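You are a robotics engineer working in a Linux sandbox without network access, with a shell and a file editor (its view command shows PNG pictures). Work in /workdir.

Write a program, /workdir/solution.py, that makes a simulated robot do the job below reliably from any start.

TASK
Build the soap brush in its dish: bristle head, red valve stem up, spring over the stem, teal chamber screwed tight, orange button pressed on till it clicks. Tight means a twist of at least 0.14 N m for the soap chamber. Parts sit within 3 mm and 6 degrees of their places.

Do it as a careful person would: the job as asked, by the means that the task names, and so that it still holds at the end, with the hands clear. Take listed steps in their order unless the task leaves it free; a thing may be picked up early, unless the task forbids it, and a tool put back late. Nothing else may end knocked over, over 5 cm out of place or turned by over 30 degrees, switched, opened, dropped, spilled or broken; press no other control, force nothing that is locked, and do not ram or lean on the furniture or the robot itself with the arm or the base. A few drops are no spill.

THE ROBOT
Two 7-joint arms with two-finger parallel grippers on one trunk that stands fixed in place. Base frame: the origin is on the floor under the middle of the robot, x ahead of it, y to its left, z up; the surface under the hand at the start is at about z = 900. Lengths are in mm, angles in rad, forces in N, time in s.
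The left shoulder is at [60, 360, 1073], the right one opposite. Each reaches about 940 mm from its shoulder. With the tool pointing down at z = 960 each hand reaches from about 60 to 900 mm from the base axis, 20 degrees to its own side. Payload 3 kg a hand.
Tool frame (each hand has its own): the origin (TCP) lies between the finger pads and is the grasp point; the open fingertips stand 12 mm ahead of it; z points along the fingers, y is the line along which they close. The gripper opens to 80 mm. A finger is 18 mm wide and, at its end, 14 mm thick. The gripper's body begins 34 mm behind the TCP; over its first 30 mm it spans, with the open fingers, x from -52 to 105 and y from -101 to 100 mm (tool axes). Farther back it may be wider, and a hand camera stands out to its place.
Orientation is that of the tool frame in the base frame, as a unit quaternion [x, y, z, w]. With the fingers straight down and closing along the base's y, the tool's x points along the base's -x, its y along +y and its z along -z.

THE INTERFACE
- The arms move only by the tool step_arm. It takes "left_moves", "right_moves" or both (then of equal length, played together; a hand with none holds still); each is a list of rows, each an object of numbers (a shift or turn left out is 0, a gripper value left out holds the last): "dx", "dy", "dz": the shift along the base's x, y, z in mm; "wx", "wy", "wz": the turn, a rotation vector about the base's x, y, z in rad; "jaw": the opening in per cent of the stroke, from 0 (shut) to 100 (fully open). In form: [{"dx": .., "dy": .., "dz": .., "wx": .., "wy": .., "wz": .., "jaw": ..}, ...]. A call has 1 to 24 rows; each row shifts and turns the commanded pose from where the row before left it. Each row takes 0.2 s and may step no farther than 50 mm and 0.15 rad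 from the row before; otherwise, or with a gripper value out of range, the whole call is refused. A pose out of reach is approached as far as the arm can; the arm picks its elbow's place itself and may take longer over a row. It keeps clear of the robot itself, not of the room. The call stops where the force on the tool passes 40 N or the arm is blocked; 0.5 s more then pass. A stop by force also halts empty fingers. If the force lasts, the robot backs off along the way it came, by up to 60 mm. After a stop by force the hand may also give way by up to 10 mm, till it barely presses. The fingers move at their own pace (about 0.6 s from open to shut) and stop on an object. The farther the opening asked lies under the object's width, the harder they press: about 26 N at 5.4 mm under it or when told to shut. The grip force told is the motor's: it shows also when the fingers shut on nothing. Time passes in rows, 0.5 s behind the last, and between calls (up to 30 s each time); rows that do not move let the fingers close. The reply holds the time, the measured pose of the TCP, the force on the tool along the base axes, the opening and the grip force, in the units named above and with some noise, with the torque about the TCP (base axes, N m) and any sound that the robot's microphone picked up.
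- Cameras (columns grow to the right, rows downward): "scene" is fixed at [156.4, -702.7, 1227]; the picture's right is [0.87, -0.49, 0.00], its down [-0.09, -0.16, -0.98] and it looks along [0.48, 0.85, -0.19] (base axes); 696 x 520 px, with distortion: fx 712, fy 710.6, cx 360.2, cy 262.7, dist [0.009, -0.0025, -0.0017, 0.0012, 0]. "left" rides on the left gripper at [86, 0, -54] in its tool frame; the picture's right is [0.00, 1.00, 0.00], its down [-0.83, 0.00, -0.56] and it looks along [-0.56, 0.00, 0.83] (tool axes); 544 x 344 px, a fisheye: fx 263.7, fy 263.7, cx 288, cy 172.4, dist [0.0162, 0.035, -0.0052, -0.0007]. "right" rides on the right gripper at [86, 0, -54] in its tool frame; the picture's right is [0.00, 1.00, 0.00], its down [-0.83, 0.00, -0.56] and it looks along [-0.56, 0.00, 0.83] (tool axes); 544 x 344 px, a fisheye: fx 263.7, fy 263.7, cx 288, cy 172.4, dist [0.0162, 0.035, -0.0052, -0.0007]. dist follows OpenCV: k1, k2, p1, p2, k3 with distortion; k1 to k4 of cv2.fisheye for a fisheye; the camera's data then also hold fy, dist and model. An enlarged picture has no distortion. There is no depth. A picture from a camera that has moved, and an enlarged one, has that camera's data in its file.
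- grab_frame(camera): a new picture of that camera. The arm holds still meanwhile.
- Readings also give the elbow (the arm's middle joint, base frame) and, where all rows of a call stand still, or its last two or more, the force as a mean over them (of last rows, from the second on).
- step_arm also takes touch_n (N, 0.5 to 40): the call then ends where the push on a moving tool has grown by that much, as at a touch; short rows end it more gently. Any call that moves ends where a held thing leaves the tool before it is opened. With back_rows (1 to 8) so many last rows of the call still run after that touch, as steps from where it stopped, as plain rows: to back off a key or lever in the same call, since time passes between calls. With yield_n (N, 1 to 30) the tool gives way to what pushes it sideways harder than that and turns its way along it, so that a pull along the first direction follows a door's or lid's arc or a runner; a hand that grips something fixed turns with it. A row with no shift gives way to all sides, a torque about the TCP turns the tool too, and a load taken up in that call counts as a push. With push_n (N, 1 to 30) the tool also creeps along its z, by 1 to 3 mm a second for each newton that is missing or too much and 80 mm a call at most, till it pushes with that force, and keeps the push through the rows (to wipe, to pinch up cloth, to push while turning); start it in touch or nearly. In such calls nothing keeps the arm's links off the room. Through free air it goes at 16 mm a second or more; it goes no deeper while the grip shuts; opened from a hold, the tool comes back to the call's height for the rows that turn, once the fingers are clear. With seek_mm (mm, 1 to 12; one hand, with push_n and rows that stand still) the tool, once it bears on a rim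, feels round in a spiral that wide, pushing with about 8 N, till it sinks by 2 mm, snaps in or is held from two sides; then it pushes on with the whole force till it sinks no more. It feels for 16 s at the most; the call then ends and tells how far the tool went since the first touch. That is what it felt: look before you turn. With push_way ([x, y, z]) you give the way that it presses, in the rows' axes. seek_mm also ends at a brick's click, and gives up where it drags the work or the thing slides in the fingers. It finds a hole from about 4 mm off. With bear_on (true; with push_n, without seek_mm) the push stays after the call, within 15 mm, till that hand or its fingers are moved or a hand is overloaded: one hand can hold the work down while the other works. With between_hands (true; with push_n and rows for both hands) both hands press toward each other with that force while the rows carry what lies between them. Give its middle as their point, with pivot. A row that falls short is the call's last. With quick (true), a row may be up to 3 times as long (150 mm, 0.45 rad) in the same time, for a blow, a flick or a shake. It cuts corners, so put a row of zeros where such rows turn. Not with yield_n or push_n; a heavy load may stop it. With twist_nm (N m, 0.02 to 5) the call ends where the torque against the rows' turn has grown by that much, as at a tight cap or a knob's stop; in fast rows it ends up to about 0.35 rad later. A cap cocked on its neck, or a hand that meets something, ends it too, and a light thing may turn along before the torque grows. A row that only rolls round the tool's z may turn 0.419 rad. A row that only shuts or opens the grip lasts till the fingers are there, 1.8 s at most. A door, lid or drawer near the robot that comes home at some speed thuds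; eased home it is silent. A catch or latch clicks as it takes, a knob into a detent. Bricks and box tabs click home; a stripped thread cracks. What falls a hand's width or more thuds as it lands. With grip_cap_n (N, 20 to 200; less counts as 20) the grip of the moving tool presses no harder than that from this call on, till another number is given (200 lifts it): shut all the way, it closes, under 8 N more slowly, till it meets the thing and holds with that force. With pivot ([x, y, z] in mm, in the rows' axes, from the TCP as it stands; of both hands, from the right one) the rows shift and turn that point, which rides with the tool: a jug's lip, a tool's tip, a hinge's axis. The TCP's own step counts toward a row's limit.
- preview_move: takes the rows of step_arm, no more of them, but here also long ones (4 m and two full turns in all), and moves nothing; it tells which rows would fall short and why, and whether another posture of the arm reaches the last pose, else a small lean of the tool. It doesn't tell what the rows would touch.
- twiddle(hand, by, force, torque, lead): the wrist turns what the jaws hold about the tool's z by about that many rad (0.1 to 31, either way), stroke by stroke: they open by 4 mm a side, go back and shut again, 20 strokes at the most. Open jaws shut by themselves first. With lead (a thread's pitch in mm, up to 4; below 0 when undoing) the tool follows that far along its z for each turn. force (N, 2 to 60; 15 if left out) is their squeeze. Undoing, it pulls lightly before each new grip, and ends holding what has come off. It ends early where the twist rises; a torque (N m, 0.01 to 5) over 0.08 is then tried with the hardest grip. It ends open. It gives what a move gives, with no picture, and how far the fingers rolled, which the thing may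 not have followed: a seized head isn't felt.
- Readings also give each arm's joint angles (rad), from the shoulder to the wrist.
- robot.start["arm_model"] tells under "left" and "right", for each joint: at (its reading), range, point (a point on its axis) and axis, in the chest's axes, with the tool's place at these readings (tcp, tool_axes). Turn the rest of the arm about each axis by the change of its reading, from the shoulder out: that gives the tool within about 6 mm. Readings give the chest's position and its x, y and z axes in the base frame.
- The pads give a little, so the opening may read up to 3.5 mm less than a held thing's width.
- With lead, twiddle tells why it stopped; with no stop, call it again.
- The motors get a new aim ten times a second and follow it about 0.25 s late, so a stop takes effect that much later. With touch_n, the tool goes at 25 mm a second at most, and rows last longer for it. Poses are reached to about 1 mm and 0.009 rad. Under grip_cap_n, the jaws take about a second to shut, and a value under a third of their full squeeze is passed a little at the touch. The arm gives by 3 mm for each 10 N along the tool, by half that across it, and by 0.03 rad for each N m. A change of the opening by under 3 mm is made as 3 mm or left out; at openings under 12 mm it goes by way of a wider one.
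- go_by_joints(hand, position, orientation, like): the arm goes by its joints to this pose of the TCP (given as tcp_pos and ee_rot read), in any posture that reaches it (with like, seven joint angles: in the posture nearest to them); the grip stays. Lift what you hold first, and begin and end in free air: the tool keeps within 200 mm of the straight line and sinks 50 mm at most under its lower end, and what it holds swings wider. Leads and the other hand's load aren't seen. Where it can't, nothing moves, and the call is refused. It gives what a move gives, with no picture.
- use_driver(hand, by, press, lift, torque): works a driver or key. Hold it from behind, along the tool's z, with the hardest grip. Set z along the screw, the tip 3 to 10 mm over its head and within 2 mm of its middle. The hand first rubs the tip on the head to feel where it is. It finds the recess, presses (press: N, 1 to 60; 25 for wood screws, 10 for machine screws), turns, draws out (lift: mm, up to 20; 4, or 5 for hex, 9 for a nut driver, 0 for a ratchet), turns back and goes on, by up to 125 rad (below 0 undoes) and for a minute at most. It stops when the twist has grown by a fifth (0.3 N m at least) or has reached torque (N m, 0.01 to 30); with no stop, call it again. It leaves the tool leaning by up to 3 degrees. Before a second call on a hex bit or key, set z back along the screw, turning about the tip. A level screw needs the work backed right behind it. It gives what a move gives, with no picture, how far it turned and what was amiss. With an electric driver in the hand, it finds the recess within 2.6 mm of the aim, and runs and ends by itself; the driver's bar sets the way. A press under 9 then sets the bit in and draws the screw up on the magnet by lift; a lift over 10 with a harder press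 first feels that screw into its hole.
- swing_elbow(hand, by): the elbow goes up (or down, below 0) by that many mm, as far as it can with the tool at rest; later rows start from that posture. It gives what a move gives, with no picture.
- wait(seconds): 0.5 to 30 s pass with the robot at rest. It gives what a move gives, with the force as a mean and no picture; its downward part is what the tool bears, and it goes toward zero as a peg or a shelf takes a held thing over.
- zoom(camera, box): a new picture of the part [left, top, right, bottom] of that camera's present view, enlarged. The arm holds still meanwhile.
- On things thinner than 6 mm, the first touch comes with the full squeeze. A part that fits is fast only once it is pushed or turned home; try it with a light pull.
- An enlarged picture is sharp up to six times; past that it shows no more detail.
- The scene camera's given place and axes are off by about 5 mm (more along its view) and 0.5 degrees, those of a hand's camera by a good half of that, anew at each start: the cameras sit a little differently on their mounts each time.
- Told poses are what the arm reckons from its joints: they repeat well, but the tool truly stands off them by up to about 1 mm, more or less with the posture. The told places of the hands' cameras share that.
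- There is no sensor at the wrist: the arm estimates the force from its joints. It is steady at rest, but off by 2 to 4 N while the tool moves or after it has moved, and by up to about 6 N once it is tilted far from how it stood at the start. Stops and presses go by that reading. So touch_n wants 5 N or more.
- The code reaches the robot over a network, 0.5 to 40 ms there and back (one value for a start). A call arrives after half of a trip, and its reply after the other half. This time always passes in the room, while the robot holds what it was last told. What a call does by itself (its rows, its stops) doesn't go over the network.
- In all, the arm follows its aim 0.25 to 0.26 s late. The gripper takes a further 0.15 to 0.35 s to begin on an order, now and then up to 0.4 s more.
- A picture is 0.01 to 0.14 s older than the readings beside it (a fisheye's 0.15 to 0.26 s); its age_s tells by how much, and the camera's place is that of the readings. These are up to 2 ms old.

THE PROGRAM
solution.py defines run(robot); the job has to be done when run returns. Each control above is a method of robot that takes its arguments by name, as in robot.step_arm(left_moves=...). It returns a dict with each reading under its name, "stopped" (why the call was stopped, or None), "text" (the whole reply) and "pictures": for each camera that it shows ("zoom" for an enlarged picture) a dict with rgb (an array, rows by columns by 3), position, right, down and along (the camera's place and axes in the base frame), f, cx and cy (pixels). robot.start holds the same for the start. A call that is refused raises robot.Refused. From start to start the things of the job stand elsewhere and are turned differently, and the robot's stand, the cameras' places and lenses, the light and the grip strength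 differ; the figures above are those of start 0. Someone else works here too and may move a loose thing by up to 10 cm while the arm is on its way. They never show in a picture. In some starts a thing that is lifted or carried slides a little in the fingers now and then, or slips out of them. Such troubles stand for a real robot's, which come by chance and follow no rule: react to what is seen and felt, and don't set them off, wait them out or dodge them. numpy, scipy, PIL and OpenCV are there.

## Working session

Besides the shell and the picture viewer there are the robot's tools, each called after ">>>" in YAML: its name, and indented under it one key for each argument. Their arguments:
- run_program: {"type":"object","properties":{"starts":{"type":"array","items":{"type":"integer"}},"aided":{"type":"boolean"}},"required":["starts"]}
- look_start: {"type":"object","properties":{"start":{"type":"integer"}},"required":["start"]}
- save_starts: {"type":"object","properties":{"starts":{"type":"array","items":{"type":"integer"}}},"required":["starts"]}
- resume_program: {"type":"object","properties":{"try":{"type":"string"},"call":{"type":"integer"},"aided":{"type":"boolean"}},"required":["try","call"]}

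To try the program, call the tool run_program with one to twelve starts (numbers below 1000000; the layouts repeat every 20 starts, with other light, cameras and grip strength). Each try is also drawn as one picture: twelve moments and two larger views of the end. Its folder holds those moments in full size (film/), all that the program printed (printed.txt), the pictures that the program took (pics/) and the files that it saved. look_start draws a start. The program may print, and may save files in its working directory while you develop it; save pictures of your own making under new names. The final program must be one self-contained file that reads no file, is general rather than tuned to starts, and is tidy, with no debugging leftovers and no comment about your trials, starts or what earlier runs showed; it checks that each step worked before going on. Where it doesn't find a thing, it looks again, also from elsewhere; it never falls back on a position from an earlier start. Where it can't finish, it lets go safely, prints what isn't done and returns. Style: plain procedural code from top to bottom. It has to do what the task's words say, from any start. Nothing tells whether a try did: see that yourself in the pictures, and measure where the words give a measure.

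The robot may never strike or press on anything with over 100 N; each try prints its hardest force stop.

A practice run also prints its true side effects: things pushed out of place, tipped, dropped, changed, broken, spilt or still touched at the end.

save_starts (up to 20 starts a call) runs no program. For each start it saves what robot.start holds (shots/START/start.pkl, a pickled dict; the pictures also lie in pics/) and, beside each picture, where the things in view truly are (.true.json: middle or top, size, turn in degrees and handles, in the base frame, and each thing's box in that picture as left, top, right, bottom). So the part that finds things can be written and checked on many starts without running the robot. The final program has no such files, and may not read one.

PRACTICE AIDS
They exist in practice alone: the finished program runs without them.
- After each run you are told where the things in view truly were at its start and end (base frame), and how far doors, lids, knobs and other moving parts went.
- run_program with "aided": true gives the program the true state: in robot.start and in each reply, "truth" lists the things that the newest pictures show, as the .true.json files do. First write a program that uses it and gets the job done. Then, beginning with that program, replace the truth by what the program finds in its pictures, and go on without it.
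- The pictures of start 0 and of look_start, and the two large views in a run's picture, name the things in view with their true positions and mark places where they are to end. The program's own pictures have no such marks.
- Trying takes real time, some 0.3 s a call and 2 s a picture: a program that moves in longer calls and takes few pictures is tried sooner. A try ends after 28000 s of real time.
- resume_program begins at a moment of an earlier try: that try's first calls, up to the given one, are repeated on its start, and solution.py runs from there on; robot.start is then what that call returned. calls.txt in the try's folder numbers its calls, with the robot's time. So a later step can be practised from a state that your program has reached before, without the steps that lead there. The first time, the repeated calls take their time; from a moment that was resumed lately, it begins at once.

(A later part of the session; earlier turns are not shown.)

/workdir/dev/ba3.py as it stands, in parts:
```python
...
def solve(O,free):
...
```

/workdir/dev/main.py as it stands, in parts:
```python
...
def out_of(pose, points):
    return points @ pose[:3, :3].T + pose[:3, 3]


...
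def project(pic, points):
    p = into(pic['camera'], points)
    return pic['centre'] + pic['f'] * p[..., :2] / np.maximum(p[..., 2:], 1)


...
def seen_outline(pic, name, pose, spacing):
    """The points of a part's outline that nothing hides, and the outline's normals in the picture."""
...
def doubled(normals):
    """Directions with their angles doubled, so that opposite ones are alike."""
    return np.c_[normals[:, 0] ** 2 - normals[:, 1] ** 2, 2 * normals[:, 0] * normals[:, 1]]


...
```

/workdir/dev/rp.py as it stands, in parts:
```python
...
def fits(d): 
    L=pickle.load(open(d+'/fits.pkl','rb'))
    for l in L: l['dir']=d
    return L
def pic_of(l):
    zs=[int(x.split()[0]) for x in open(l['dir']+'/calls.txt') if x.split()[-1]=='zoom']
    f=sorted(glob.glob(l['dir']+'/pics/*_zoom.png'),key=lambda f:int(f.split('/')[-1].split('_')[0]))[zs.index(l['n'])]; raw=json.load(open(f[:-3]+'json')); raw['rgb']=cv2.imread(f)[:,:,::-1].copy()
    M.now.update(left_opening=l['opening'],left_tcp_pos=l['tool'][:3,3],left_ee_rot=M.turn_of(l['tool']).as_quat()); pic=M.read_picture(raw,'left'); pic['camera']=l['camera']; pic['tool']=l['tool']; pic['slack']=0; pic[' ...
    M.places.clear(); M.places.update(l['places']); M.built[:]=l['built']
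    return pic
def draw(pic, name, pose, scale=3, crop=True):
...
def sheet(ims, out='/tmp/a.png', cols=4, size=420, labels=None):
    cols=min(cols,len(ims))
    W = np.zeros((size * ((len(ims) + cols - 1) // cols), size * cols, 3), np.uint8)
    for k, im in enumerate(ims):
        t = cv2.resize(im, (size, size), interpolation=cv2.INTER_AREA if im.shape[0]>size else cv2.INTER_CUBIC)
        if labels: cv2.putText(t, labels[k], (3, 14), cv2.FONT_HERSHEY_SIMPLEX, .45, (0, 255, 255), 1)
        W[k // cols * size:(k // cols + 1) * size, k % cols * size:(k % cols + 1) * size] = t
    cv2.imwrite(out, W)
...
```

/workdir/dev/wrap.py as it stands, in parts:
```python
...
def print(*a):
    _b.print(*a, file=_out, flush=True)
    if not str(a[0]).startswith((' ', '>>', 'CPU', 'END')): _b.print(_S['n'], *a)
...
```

```bash
cd /workdir && cat > /tmp/t.py <<'E'
import sys,glob; sys.path.insert(0,'dev')
from rp import *
from scipy.optimize import minimize
ims=[];lab=[]
for d in sorted(glob.glob('runs/037_*')+glob.glob('runs/041_*')):
    for l in fits(d):
        if l['f']=='fit_held' and l['name']=='button':
            pic=pic_of(l); pic['holding']=None; guess=l['args'][0]; T=pic['tool'][:3,:3]
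            P0,N=M.seen_outline(pic,'button',guess,0.5)
            c=M.out_of(guess,11*M.UP); loc=(P0-c)@T
            def pts(v): return (loc*(1+v[:3]/20)+[0,v[3],v[4]])@T.T+c
            v=np.array([0,(l['opening']+0.5)/2-20,0,0,0.]); v0=v.copy()
            for reach in (4,3,2.5,2,1.5,1.2,1.2,1.2):
                px=M.project(pic,pts(v)); dd,i=pic['tree'].query(np.c_[px,3*M.doubled(N)]); w=pic['weights'][i]*np.exp(-.5*(dd/reach)**2)
                e=((pic['edges'][i,:2]-px)*N).sum(1)
                J=np.array([((M.project(pic,pts(v+np.eye(5)[k]*1e-3))-px)*N).sum(1)*1e3 for k in range(5)])
                v+=np.linalg.solve(J*w@J.T+np.eye(5)*2,J*w@e-2*(v-v0))
            print(d[5:],'open %.1f'%l['opening'],'width %.1f'%(40+2*v[1]),v.round(2),'q%.2f'%(w.mean()/.72))
            if d[-2:] in ('58','50','47','59'):
                pic['holding']='button'; ims.append(draw(pic,'button',guess)); lab.append(d[5:])
sheet(ims,labels=lab)
E
python3 /tmp/t.py
```

```text
037_start40 open 37.1 width 38.3 [ 0.03 -0.87  0.17  0.1  -0.47] q0.86
037_start41 open 37.1 width 38.4 [ 0.16 -0.81  0.27  0.61  0.38] q1.04
037_start42 open 36.7 width 38.2 [ 0.16 -0.91 -0.12 -1.03 -0.43] q0.95
037_start43 open 36.8 width 37.9 [-1.04 -1.07  1.92 -0.19  0.23] q0.93
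037_start44 open 38.4 width 39.6 [-0.22 -0.21  0.19  0.13 -0.28] q0.95
037_start45 open 36.8 width 38.1 [-0.07 -0.94  0.09  0.4  -0.21] q1.16
037_start46 open 37.2 width 38.7 [ 0.2  -0.64 -0.08  0.03  0.17] q1.17
037_start47 open 37.8 width 38.6 [ 0.01 -0.68 -0.01  0.22 -0.62] q1.00
037_start48 open 37.6 width 38.5 [-0.8  -0.75  1.41  0.04  0.26] q0.76
037_start49 open 38.5 width 39.8 [-0.82 -0.1   1.72  0.32  0.8 ] q0.79
041_start50 open 37.0 width 38.8 [ 0.28 -0.58  0.14  0.11  0.5 ] q1.05
041_start50 open 38.6 width 38.9 [-0.37 -0.55  0.7  -0.    0.25] q0.90
041_start51 open 37.0 width 38.3 [-0.22 -0.86  0.3  -0.15 -0.58] q0.84
041_start52 open 36.9 width 37.9 [-0.38 -1.03  0.45 -0.2  -0.55] q0.86
041_start53 open 37.1 width 38.2 [-0.93 -0.9   1.47 -0.01 -0.13] q1.13
041_start54 open 37.2 width 38.4 [-0.08 -0.8   0.03  0.   -0.43] q0.86
041_start55 open 38.4 width 39.6 [-0.79 -0.2   1.33  0.02  0.29] q0.96
041_start56 open 38.5 width 39.6 [ 0.1  -0.19 -0.39 -0.   -0.52] q0.83
041_start57 open 36.7 width 37.8 [-0.35 -1.08  0.05 -0.09 -1.42] q1.07
041_start58 open 36.5 width 38.0 [-0.67 -1.02  1.6   0.04  0.42] q1.07
041_start59 open 38.4 width 39.6 [-0.27 -0.21  0.77  0.22  0.33] q0.67
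```

View /tmp/a.png

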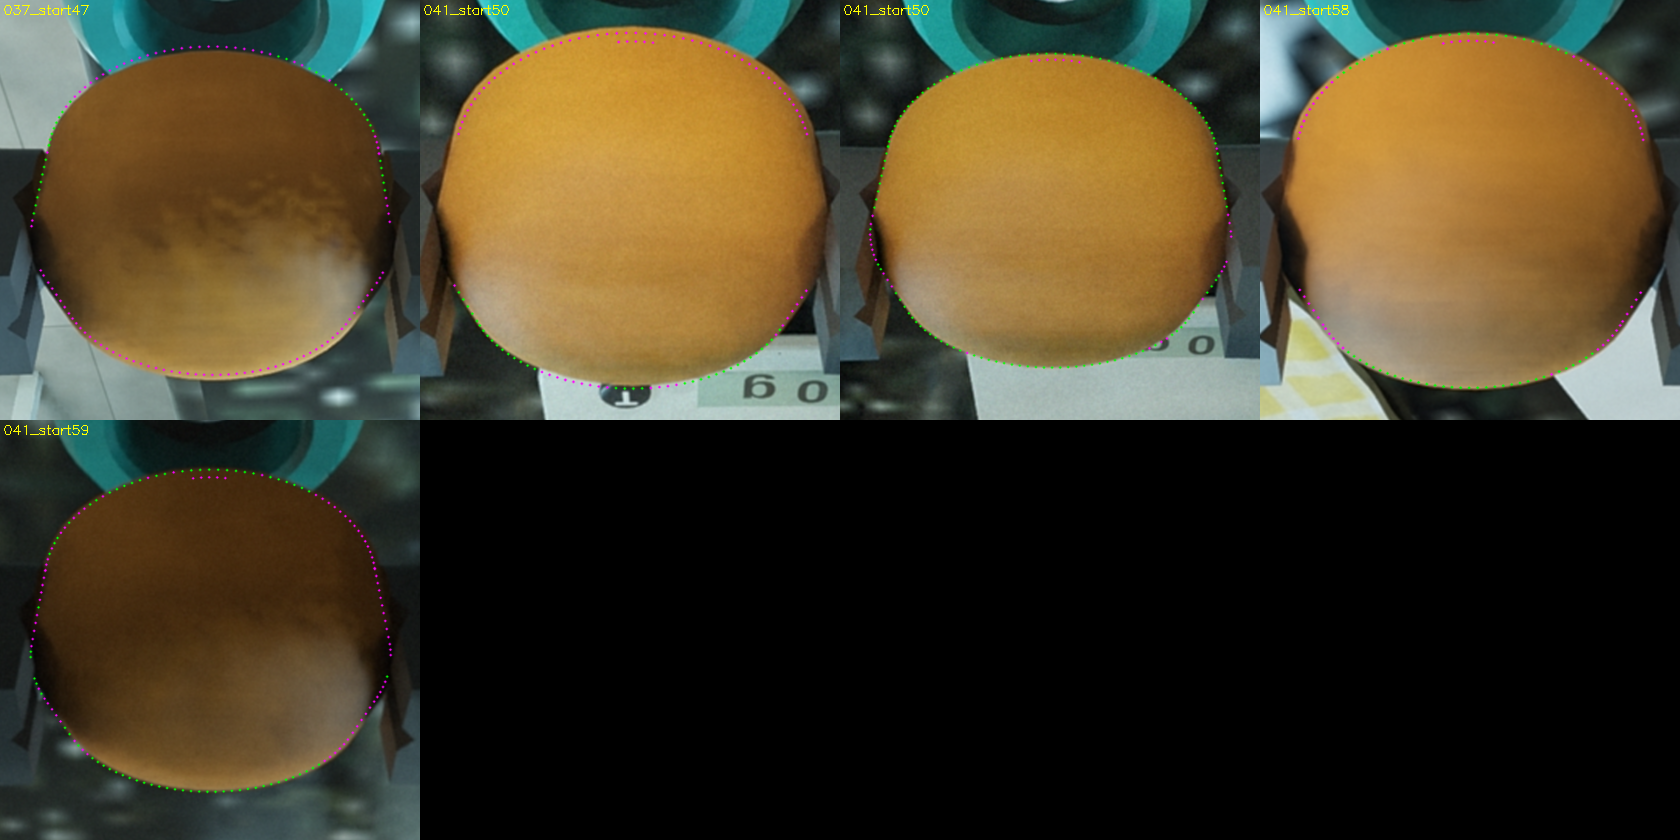

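```bash
cd /workdir && grep -n "opening'\] + 0.5" dev/main.py; wc -l dev/main.py; cat dev/mk.sh
```

```text
315:        points -= np.outer((points - pose[:3, 3]) @ across, across) * (1 - (pic['opening'] + 0.5) / GRIP_WIDTH[name])
1181 dev/main.py
#!/bin/bash
# mk.sh            -> logged program;  mk.sh "['spring']" SEED -> with deliberate drops
cd /workdir; cat dev/main.py dev/wrap.py > solution.py
[ -n "$1" ] && sed "s/__DROPS__/$1/; s/__SEED__/${2:-0}/" dev/drop.py >> solution.py
python3 -c "import ast;ast.parse(open('solution.py').read())"
```

```bash
cd /workdir && sed -n 1,420p dev/main.py
```

```text
"""Builds the soap brush in its dish: head, valve, spring, chamber (screwed tight) and button.

Every part is round, so it is found and measured by fitting its known outline to the sharp edges in
enlarged pictures of the hands' cameras. Lengths are in mm; a pose is a 4 x 4 matrix whose origin is
the middle of the part's foot and whose z is the part's axis.
"""
import cv2
import numpy as np
from scipy.spatial import cKDTree
from scipy.spatial.transform import Rotation as Rot

TABLE = 900.0
UP = np.array([0.0, 0.0, 1.0])
SIDE = {'left': 1, 'right': -1}
MOUNT_AXES = np.array([[0, 1, 0], [-0.829, 0, -0.5592], [-0.5592, 0, 0.829]])
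MOUNT_PLACE = np.array([86.0, 0.0, -54.0])

# Profiles as (radius, height over the foot, kind of edge), from the foot outward and up.
HIDDEN, SHARP, SMOOTH = 0, 1, 2
SHAPES = {
    'dish': [(0, 0, 0), (34, 0, 0), (43.1, 16, 1), (39, 16, 1), (30.5, 5, 1), (0, 5, 0)],
    'head': [(0, 0, 0), (27.9, 0, 0), (25, 21, 0), (27.05, 21, 1), (27.05, 33, 1), (26.2, 34.3, 1),
             (17.75, 34.3, 0), (17.75, 44.55, 1), (16.55, 46, 1), (10.85, 46, 1), (9.4, 44.4, 1), (9.4, 34, 0),
             (0, 34, 0)],
    'valve': [(0, 0, 0), (8, 0, 0), (8.85, 0.85, 1), (8.85, 18, 1), (4, 18, 1), (4.05, 41.9, 2), (2.5, 44, 1),
              (0, 44, 0)],
    'spring': [(5.6, 0, 0), (7.2, 0, 0), (7.2, 24, 0), (5.6, 24, 0)],
    'chamber': [(19, 0, 0), (25.95, 0.2, 1), (26.05, 39.9, 1), (23.55, 46.9, 2), (20.05, 52, 1), (15.1, 52, 1),
                (14, 50.4, 1), (14, 40, 0), (19, 30, 0)],
    'button': [(0, 0, 0), (13, 0, 1), (13, 5.9, 0), (20.05, 5.9, 1), (20.05, 15.9, 2), (16.1, 20.9, 2), (9, 23, 2),
               (0, 23.5, 2)],
}
COILS, WIRE_RADIUS = 6, 0.8
RADIUS = {name: max(r for r, _, _ in shape) for name, shape in SHAPES.items()}
HEIGHT = {name: max(z for _, z, _ in shape) for name, shape in SHAPES.items()}
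TINT_HEIGHT = dict(dish=5, head=30, bristles=4, valve=12, spring=12, chamber=20, button=12)

# The share of each part's outline that usually lies on sharp edges. The quality of a fit is measured against
# that; FAIR is enough for it to count, SURE puts it beyond doubt.
USUAL_FIT = dict(dish=0.6, head=0.48, valve=0.56, spring=0.44, chamber=0.56, button=0.72)
FAIR, SURE = 0.48, 0.8

# For each part: what it goes on, its foot's height over the counter there, and how it is gripped.
BASE = dict(head='dish', valve='head', spring='valve', chamber='head', button='chamber')
SEAT = dict(head=5, valve=39, spring=57, chamber=45, button=86)
GRIP_HEIGHT = dict(head=34, valve=35, spring=21, chamber=29, button=19)
GRIP_WIDTH = dict(head=54, valve=8, spring=15, chamber=52, button=40)
OPENING = dict(head=74, valve=28, spring=24, chamber=72, button=54)
THREAD_TURNS, THREAD_PITCH = 2, 3.0

now = {}        # the robot and its latest readings
aim = {}        # each hand's commanded pose
offsets = {}    # how far each hand's camera sits from its told place, in tool axes
places = {}     # each part's pose
views = {}      # the picture in which it was last seen
vacated = []    # places on the counter from which an upright part was taken
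missing = {}    # for each part that has to be searched for, where to begin
misses = []     # where a part was expected and not seen, as (name, place)
barred = []     # turns of the hand that did not work out, as (name of the part worked at, yaw)
load = {}       # the part that is being carried: its name, hand, pose in the tool, and where to set it down
built = []      # the parts that sit in the dish
done = set()    # 'tight' once the chamber is, 'clicked' once the button has


class Trouble(Exception):
    """A step did not work out and has to be tried anew."""


# ---------------------------------------------------------------- geometry

def pose_at(place, turn=None):
    pose = np.eye(4)
    pose[:3, 3] = place
    if turn is not None:
        pose[:3, :3] = turn.as_matrix()
    return pose


def turn_of(pose):
    return Rot.from_matrix(pose[:3, :3])


def into(pose, points):
    return (points - pose[:3, 3]) @ pose[:3, :3]


def out_of(pose, points):
    return points @ pose[:3, :3].T + pose[:3, 3]


def nudged(pose, change, height):
    """The pose shifted, and turned about the point at that height on its axis, in the base's axes."""
    middle = out_of(pose, height * UP)
    return pose_at(middle + change[:3], Rot.from_rotvec(change[3:])) @ pose_at(-middle) @ pose


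def raised(pose, height):
    return pose_at((height - pose[2, 3]) * UP) @ pose


def apart(a, b):
    return np.hypot(*(a[:2, 3] - b[:2, 3]))


def tilt_of(pose):
    return np.degrees(np.arccos(np.clip(pose[2, 2], -1, 1)))


def lying(pose):
    return 45 < tilt_of(pose) < 135


def wrapped(angle):
    return (angle + np.pi) % (2 * np.pi) - np.pi


def grid(*spans):
    """All points of a regular grid; each of its axes is given as (half span, step)."""
    axes = [np.linspace(-half, half, 2 * int(half / step) + 1) for half, step in spans]
    return np.stack(np.meshgrid(*axes), -1).reshape(-1, len(spans))


def solid_table(shape):
    table = np.zeros((560, 460), np.uint8)
    corners = np.array([(r, z) for r, z, _ in shape]) * 10 + [0, 10]
    cv2.fillPoly(table, [corners.round().astype(np.int32)], 1)
    return cv2.erode(table, np.ones((3, 3), np.uint8)).astype(bool)


SOLIDS = {name: solid_table(shape) for name, shape in SHAPES.items()}
MOUNT = pose_at(MOUNT_PLACE, Rot.from_matrix(MOUNT_AXES.T))


def inside(name, pose, points):
    p = into(pose, points)
    r = np.minimum(np.hypot(p[..., 0], p[..., 1]) * 10, 459).astype(int)
    return SOLIDS[name][np.clip(p[..., 2] * 10 + 10, 0, 559).astype(int), r]


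def skin(name, pose):
    """Points all over a part."""
    a = np.linspace(0, 2 * np.pi, 16, endpoint=False)
    return out_of(pose, np.vstack([np.c_[r * np.cos(a), r * np.sin(a), z + 0 * a] for r, z, _ in SHAPES[name]]))


def bottom_of(name, pose):
    return skin(name, pose)[:, 2].min()


def grounded(name, pose):
    return pose_at((TABLE - bottom_of(name, pose)) * UP) @ pose


def top_of(names):
    return max(skin(name, places[name])[:, 2].max() for name in names)


def fingertips(opening):
    tips = grid((9, 4.5), (7, 3.5), (0, 1)) + [0, opening / 2 + 7, 12]
    return np.vstack([tips, tips * [1, -1, 1]])


def underside():
    """Points on the side of the gripper's body and of its camera that faces the work."""
    row = grid((0, 1), (20, 10), (0, 1))
    return np.vstack([grid((20, 20), (100, 20), (0, 1)) + [0, 0, -34], row + [-53, 0, -42], row + [105, 0, -44]])


def hand_boxes(opening):
    """The corners of boxes round one finger, its link, the gripper's body, its fittings and the wrist."""
    jaw = opening / 2
    return np.array([[(-9, jaw + 0.8, -12), (9, jaw + 15, 12)], [(-11, jaw + 4, -34), (11, jaw + 28, -8)],
                     [(-20, -1, -55), (20, 101, -34)], [(-30, -1, -110), (30, 101, -55)],
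                     [(-53, -1, -95), (112, 26, -43)], [(-60, -1, -270), (60, 60, -110)]])


def hand_gap(tool, opening, points):
    """How near the hand comes to any of these points."""
    p = into(tool, points)
    p[:, 1] = abs(p[:, 1])
    return min(np.maximum(low - p, p - high).max(1).min() for low, high in hand_boxes(opening))


# ---------------------------------------------------------------- seeing

def read_picture(raw, hand):
    """A picture with its sharp edges and with the poses of its camera and tool."""
    image = np.sqrt(raw['rgb'].astype(np.float32) + 6)
    slopes = []
    for width in (0.9, 2.5):
        soft = cv2.GaussianBlur(image, (0, 0), width)
        slopes.append((cv2.Sobel(soft, cv2.CV_32F, 1, 0) + 1j * cv2.Sobel(soft, cv2.CV_32F, 0, 1)) / 8)
    fine, coarse = (np.linalg.norm(s, axis=2).astype(np.float32) for s in slopes)
    angle = np.angle((slopes[0] ** 2).sum(2)).astype(np.float32)
    v, u = np.indices(fine.shape, np.float32)
    du, dv = np.cos(angle / 2), np.sin(angle / 2)
    ahead, behind = (cv2.remap(fine, u + k * du, v + k * dv, cv2.INTER_LINEAR) for k in (1, -1))
    sharp = np.maximum(fine - 1.25 * coarse, 0)
    grain = 3 * np.percentile(fine, 20) + 0.02
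    weight = ((fine >= ahead) & (fine > behind)) * sharp ** 2 / (sharp ** 2 + grain ** 2)
    weight[:3] = weight[-3:] = weight[:, :3] = weight[:, -3:] = 0
    strong = weight > 0.3
    shift = (ahead - behind)[strong] / (2 * (2 * fine - ahead - behind)[strong])
    edges = np.c_[u[strong] + shift * du[strong], v[strong] + shift * dv[strong],
                  3 * np.cos(angle[strong]), 3 * np.sin(angle[strong])]
    turn = Rot.from_matrix(np.array([raw['right'], raw['down'], raw['along']]).T)
    camera = pose_at(now[hand + '_tcp_pos'] + turn.apply(MOUNT_AXES @ (MOUNT_PLACE + offsets.get(hand, 0))), turn)
    return dict(rgb=raw['rgb'], f=float(raw['f']), centre=(float(raw['cx']), float(raw['cy'])), camera=camera,
                tool=tool_pose(hand), opening=now[hand + '_opening'], holding=load.get('name'),
                slack=0 if hand in offsets else 11,
                field=np.dstack([weight * np.cos(angle), weight * np.sin(angle)]).astype(np.float32),
                edges=edges, weights=weight[strong], tree=cKDTree(edges), cache={})


def project(pic, points):
    p = into(pic['camera'], points)
    return pic['centre'] + pic['f'] * p[..., :2] / np.maximum(p[..., 2:], 1)


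def in_view(pic, points):
    pixels = project(pic, points)
    return ((pixels > 3) & (pixels < np.array(pic['rgb'].shape[1::-1]) - 4)).all(-1)


def values_at(pic, image, points):
    shown = in_view(pic, points)
    u, v = (project(pic, points) * shown[:, None]).astype(int).T
    return image[v, u] * shown


def behind_hand(pic, points):
    rays = into(pic['tool'], points) - MOUNT_PLACE
    rays[:, 1] = abs(rays[:, 1])
    crossings = (hand_boxes(pic['opening'])[:4, ..., None] - MOUNT_PLACE[:, None]) / (rays.T + 1e-9)
    enter, leave = crossings.min(1).max(1), crossings.max(1).min(1)
    return ((0 < enter) & (enter < np.minimum(leave, 1))).any(0)


def tint(pic, name):
    """Where the picture has the part's colour (for the spring: its dense, glinting edges), from 0 to 1."""
    r, g, b = np.moveaxis(cv2.blur(pic['rgb'], (3, 3)).astype(np.float32) + 5, 2, 0)
    if name == 'spring':
        contrast = cv2.morphologyEx(np.sqrt(g), cv2.MORPH_GRADIENT, np.ones((15, 15), np.uint8))
        mask = (cv2.blur(np.linalg.norm(pic['field'], axis=2), (15, 15)) > 0.09) & (contrast > 2.5)
    elif name == 'valve':
        mask = (r > 1.35 * g) & (r > 1.3 * b) & (g < 1.5 * b)
    elif name == 'button':
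        mask = (r > 1.1 * g) & (g > 1.25 * b)
    elif name == 'chamber':
        mask = (g > 1.4 * r) & (b > 1.4 * r)
    elif name == 'bristles':
        mask = cv2.dilate(np.uint8((g > 50) & (r < 1.25 * g) & (r > 1.1 * b) & (g > 1.1 * b)), np.ones((5, 5)))
    else:
        mask = (g > 50) & (r > 0.65 * g) & (r < 1.2 * g) & (b > 0.7 * g)
    return cv2.blur(mask.astype(np.float32), (7, 7))


def wire_outline(eye, spacing):
    """Both edges of the spring's wire: on its near side, and all round the closed end that faces the eye."""
    radius, ends = RADIUS['spring'] - WIRE_RADIUS, [WIRE_RADIUS, HEIGHT['spring'] - WIRE_RADIUS]
    turn = np.arange(-1, COILS + 1, spacing / (2 * np.pi * radius))
    angle = 2 * np.pi * turn
    wire = np.c_[radius * np.cos(angle), radius * np.sin(angle), np.interp(turn, [0, COILS], ends)]
    ways, rays = np.gradient(wire, axis=0) / spacing, eye - wire
    across = np.cross(ways, rays)
    across *= WIRE_RADIUS / np.linalg.norm(across, axis=1, keepdims=True)
    seen = ((wire * rays)[:, :2].sum(1) > 0) | ((turn > COILS) if rays[-1, 2] > 0 else (turn < 0) & (eye[2] < 0))
    return np.vstack([(wire + across)[seen], (wire - across)[seen]]), np.vstack([ways[seen]] * 2)


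def outline(name, eye, spacing):
    """Points and directions of the edges that a part shows to an eye, all in the part's own frame."""
    if name == 'spring':
        return wire_outline(eye, spacing)
    shape = np.array(SHAPES[name], float)
    away, side = np.hypot(*eye[:2]) + 1e-6, np.arctan2(eye[1], eye[0])
    normals = np.diff(shape[:, 1::-1], axis=0) * [1, -1]
    lines = []
    for k, (r, z, kind) in enumerate(shape):
        if kind == HIDDEN or r == 0:
            continue
        a = side + np.linspace(0, 2 * np.pi, int(2 * np.pi * r / spacing) + 4, endpoint=False)
        if kind == SMOOTH:
            facing = normals[k - 1:k + 1] @ [away * np.cos(a - side) - r, np.full_like(a, eye[2] - z)]
            a = a[facing[0] * facing[1] < 0]
        lines.append(np.c_[r * np.cos(a), r * np.sin(a), z + 0 * a, -np.sin(a), np.cos(a), 0 * a])
        if shape[k + 1, 2] == HIDDEN or normals[k, 0] <= 0:
            continue
        graze = (r - normals[k, 1] * (eye[2] - z) / normals[k, 0]) / away
        if abs(graze) < 1:
            for a in side + np.arccos(graze) * np.array([1, -1]):
                start, end = np.c_[shape[k:k + 2, :1] * [np.cos(a), np.sin(a)], shape[k:k + 2, 1]]
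                length = np.linalg.norm(end - start)
                count = int(length / spacing + 0.5)
                t = (np.arange(count)[:, None] + 0.5) / max(count, 1)
                lines.append(np.c_[start + t * (end - start), 0 * t + (end - start) / length])
    lines = np.vstack(lines)
    return lines[:, :3], lines[:, 3:]


def seen_outline(pic, name, pose, spacing):
    """The points of a part's outline that nothing hides, and the outline's normals in the picture."""
    eye = pic['camera'][:3, 3]
    points, ways = outline(name, into(pose, eye), spacing)
    points, ways = out_of(pose, points), ways @ pose[:3, :3].T
    rays = (eye - points) / np.linalg.norm(eye - points, axis=1, keepdims=True)
    steps = np.r_[np.arange(0.7, 6, 0.6), np.arange(6, 60, 2.0), np.arange(60, 150, 4.0)]
    seen = in_view(pic, points) & ~behind_hand(pic, points)
    for other, other_pose in {**places, name: pose}.items():
        if np.linalg.norm(other_pose[:3, 3] - pose[:3, 3]) < 170 and not name == other == 'spring':
            seen &= ~inside(other, other_pose, points + steps[:, None, None] * rays).any(0)
    if name == pic['holding'] == 'button':
        # The button is soft, and as narrow as the grip makes it.
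        across = pic['tool'][:3, 1]
        points -= np.outer((points - pose[:3, 3]) @ across, across) * (1 - (pic['opening'] + 0.5) / GRIP_WIDTH[name])
    along = project(pic, points + 0.01 * ways) - project(pic, points)
    normals = along[:, ::-1] * [1, -1] / (np.linalg.norm(along, axis=1, keepdims=True) + 1e-12)
    return points[seen], normals[seen]


def coloured(pic, name, pose):
    """Whether the part's colour shows along its outline."""
    points, _ = seen_outline(pic, name, pose, 1.0)
    return values_at(pic, tint(pic, name), points).sum() > 0.3 * len(points)


def doubled(normals):
    """Directions with their angles doubled, so that opposite ones are alike."""
    return np.c_[normals[:, 0] ** 2 - normals[:, 1] ** 2, 2 * normals[:, 0] * normals[:, 1]]


def best_of(fits):
    return max(fits, key=lambda fit: fit[1])


def spins(name, pose):
    """The pose turned about its own axis, which matters for the spring alone."""
    return [pose @ pose_at(0, Rot.from_euler('z', angle)) for angle in np.arange(6 if name == 'spring' else 1) * 1.05]


def slide(pic, name, poses, shifts, blur):
    """The pose and shift that together lay the outline best on edges of like direction, and the score."""
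    if blur not in pic['cache']:
        field = cv2.GaussianBlur(pic['field'], (0, 0), blur) * blur * 2.5
        pic['cache'][blur] = field / np.maximum(np.linalg.norm(field, axis=2, keepdims=True), 1)
    fits, moves = [(poses[0], 0.0)], (shifts @ pic['camera'][:3, :3]).T.astype(np.float32)
    for pose in poses:
        points, normals = seen_outline(pic, name, pose, min(blur, RADIUS[name] / 4))
        if len(points) > 15:
            x, y, z = into(pic['camera'], points).T.astype(np.float32)[:, None] + moves[..., None]
            u, v = x * pic['f'] / z + pic['centre'][0], y * pic['f'] / z + pic['centre'][1]
            found = cv2.remap(pic['cache'][blur], u, v, cv2.INTER_LINEAR)
            scores = found.reshape(len(shifts), -1) @ doubled(normals).ravel().astype(np.float32)
            fits.append((pose_at(shifts[scores.argmax()]) @ pose, scores.max() / np.sqrt(len(points))))
    return best_of(fits)


def refine(pic, name, pose, shifts, turns=()):
    """Fits a pose to the edges by blending in these shifts and turns, each of a likely size; gives its quality too."""
    turns = [*turns, 0.3 * pose[:3, 2] * (name == 'spring')]
    changes = np.array([[*shift, 0, 0, 0] for shift in shifts] + [[0, 0, 0, *turn] for turn in turns])
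    amounts, middle = np.zeros(len(changes)), HEIGHT[name] / 2
    for reach in (2.5, 2.0, 1.5, 1.2, 1.2):
        trial = nudged(pose, amounts @ changes, middle)
        points, normals = seen_outline(pic, name, trial, 1.0)
        if len(points) < 3.5 * RADIUS[name]:
            return pose, 0.0
        own, pixels = into(trial, points), project(pic, points)
        distance, nearest = pic['tree'].query(np.c_[pixels, 3 * doubled(normals)])
        trust = pic['weights'][nearest] * np.exp(-0.5 * (distance / reach) ** 2)
        errors = ((pic['edges'][nearest, :2] - pixels) * normals).sum(1)
        moved = [out_of(nudged(pose, amounts @ changes + change / 1000, middle), own) for change in changes]
        slopes = 1000 * ((project(pic, np.array(moved)) - pixels) * normals).sum(2)
        amounts += np.linalg.solve(slopes * trust @ slopes.T + np.eye(len(amounts)), slopes * trust @ errors - amounts)
    # Edges that all run one way, as those of furniture do, prove nothing.
    variety = 1 - np.linalg.norm(trust @ doubled(normals)) / (trust.sum() + 1e-9)
    return nudged(pose, amounts @ changes, middle), trust.mean() / USUAL_FIT[name] * min(variety / 0.15, 1)


def fit_near(pic, name, guess, span, rise=0.0):
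    """Fits a part within span of the guess and within rise of its height; one that lies may have turned too."""
    ray = out_of(guess, HEIGHT[name] / 2 * UP) - pic['camera'][:3, 3]
    ray /= np.linalg.norm(ray)
    down = np.cross(ray, pic['camera'][:3, 0])
    down /= np.linalg.norm(down)
    axes = np.array([np.cross(down, ray), down, ray]) if rise else np.eye(3)
    pose = guess
    for blur, across, along, turn in ((3.0, (span, 0.75), (1.3 * rise, 2), (0.27, 0.09)),
                                      (1.2, (1.2, 0.24), (min(rise, 2), 0.5), (0.05, 0.025))):
        starts = [nudged(spun, np.r_[0, 0, 0, angle * UP], HEIGHT[name] / 2)
                  for spun in spins(name, pose) for angle in (grid(turn)[:, 0] if lying(guess) else [0])]
        pose, _ = slide(pic, name, starts, grid(across, across, along) @ axes, blur)
    return refine(pic, name, pose, np.diag([2, 2, rise]), [0.1 * UP * lying(guess)])


def fit_resting(pic, name, guess, span, rise=0.0):
    """Fits a part at about the height of the guess or, failing that, at another one above the counter."""
    fits = [fit_near(pic, name, guess, span, rise + pic['slack'])]
    if 0.15 < fits[0][1] < SURE:
        pose, quality = fit_near(pic, name, fits[0][0], 5, rise=16)
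        if -4 - pic['slack'] < bottom_of(name, pose) - TABLE < max(bottom_of(name, guess) - TABLE, 10) + 16:
            fits.append((pose, quality - 0.12))
    return best_of(fits)


def fit_askew(pic, name, guess):
    """Fits a part near its seat, where it may also sit too high or tilted."""
    fits = [fit_resting(pic, name, guess, 9)]
    for tilt in grid((0.42, 0.14), (0.42, 0.14)) if fits[0][1] < SURE else []:
        if np.linalg.norm(tilt) < 0.45:
            pose, _ = fit_near(pic, name, nudged(guess, np.r_[0, 0, 4, tilt, 0], HEIGHT[name] / 2), 9, rise=7)
            pose, quality = refine(pic, name, pose, 2 * np.eye(3), 0.05 * np.eye(3)[:2])
            fits.append((pose, quality - 0.12))
    pose, quality = best_of(fits)
    return pose, quality * coloured(pic, name, pose)


def fit_held(pic, name, guess):
    """Fits the part in the fingers, which may have slid or turned since it was last seen."""
    x, y, z = pic['tool'][:3, :3].T
```

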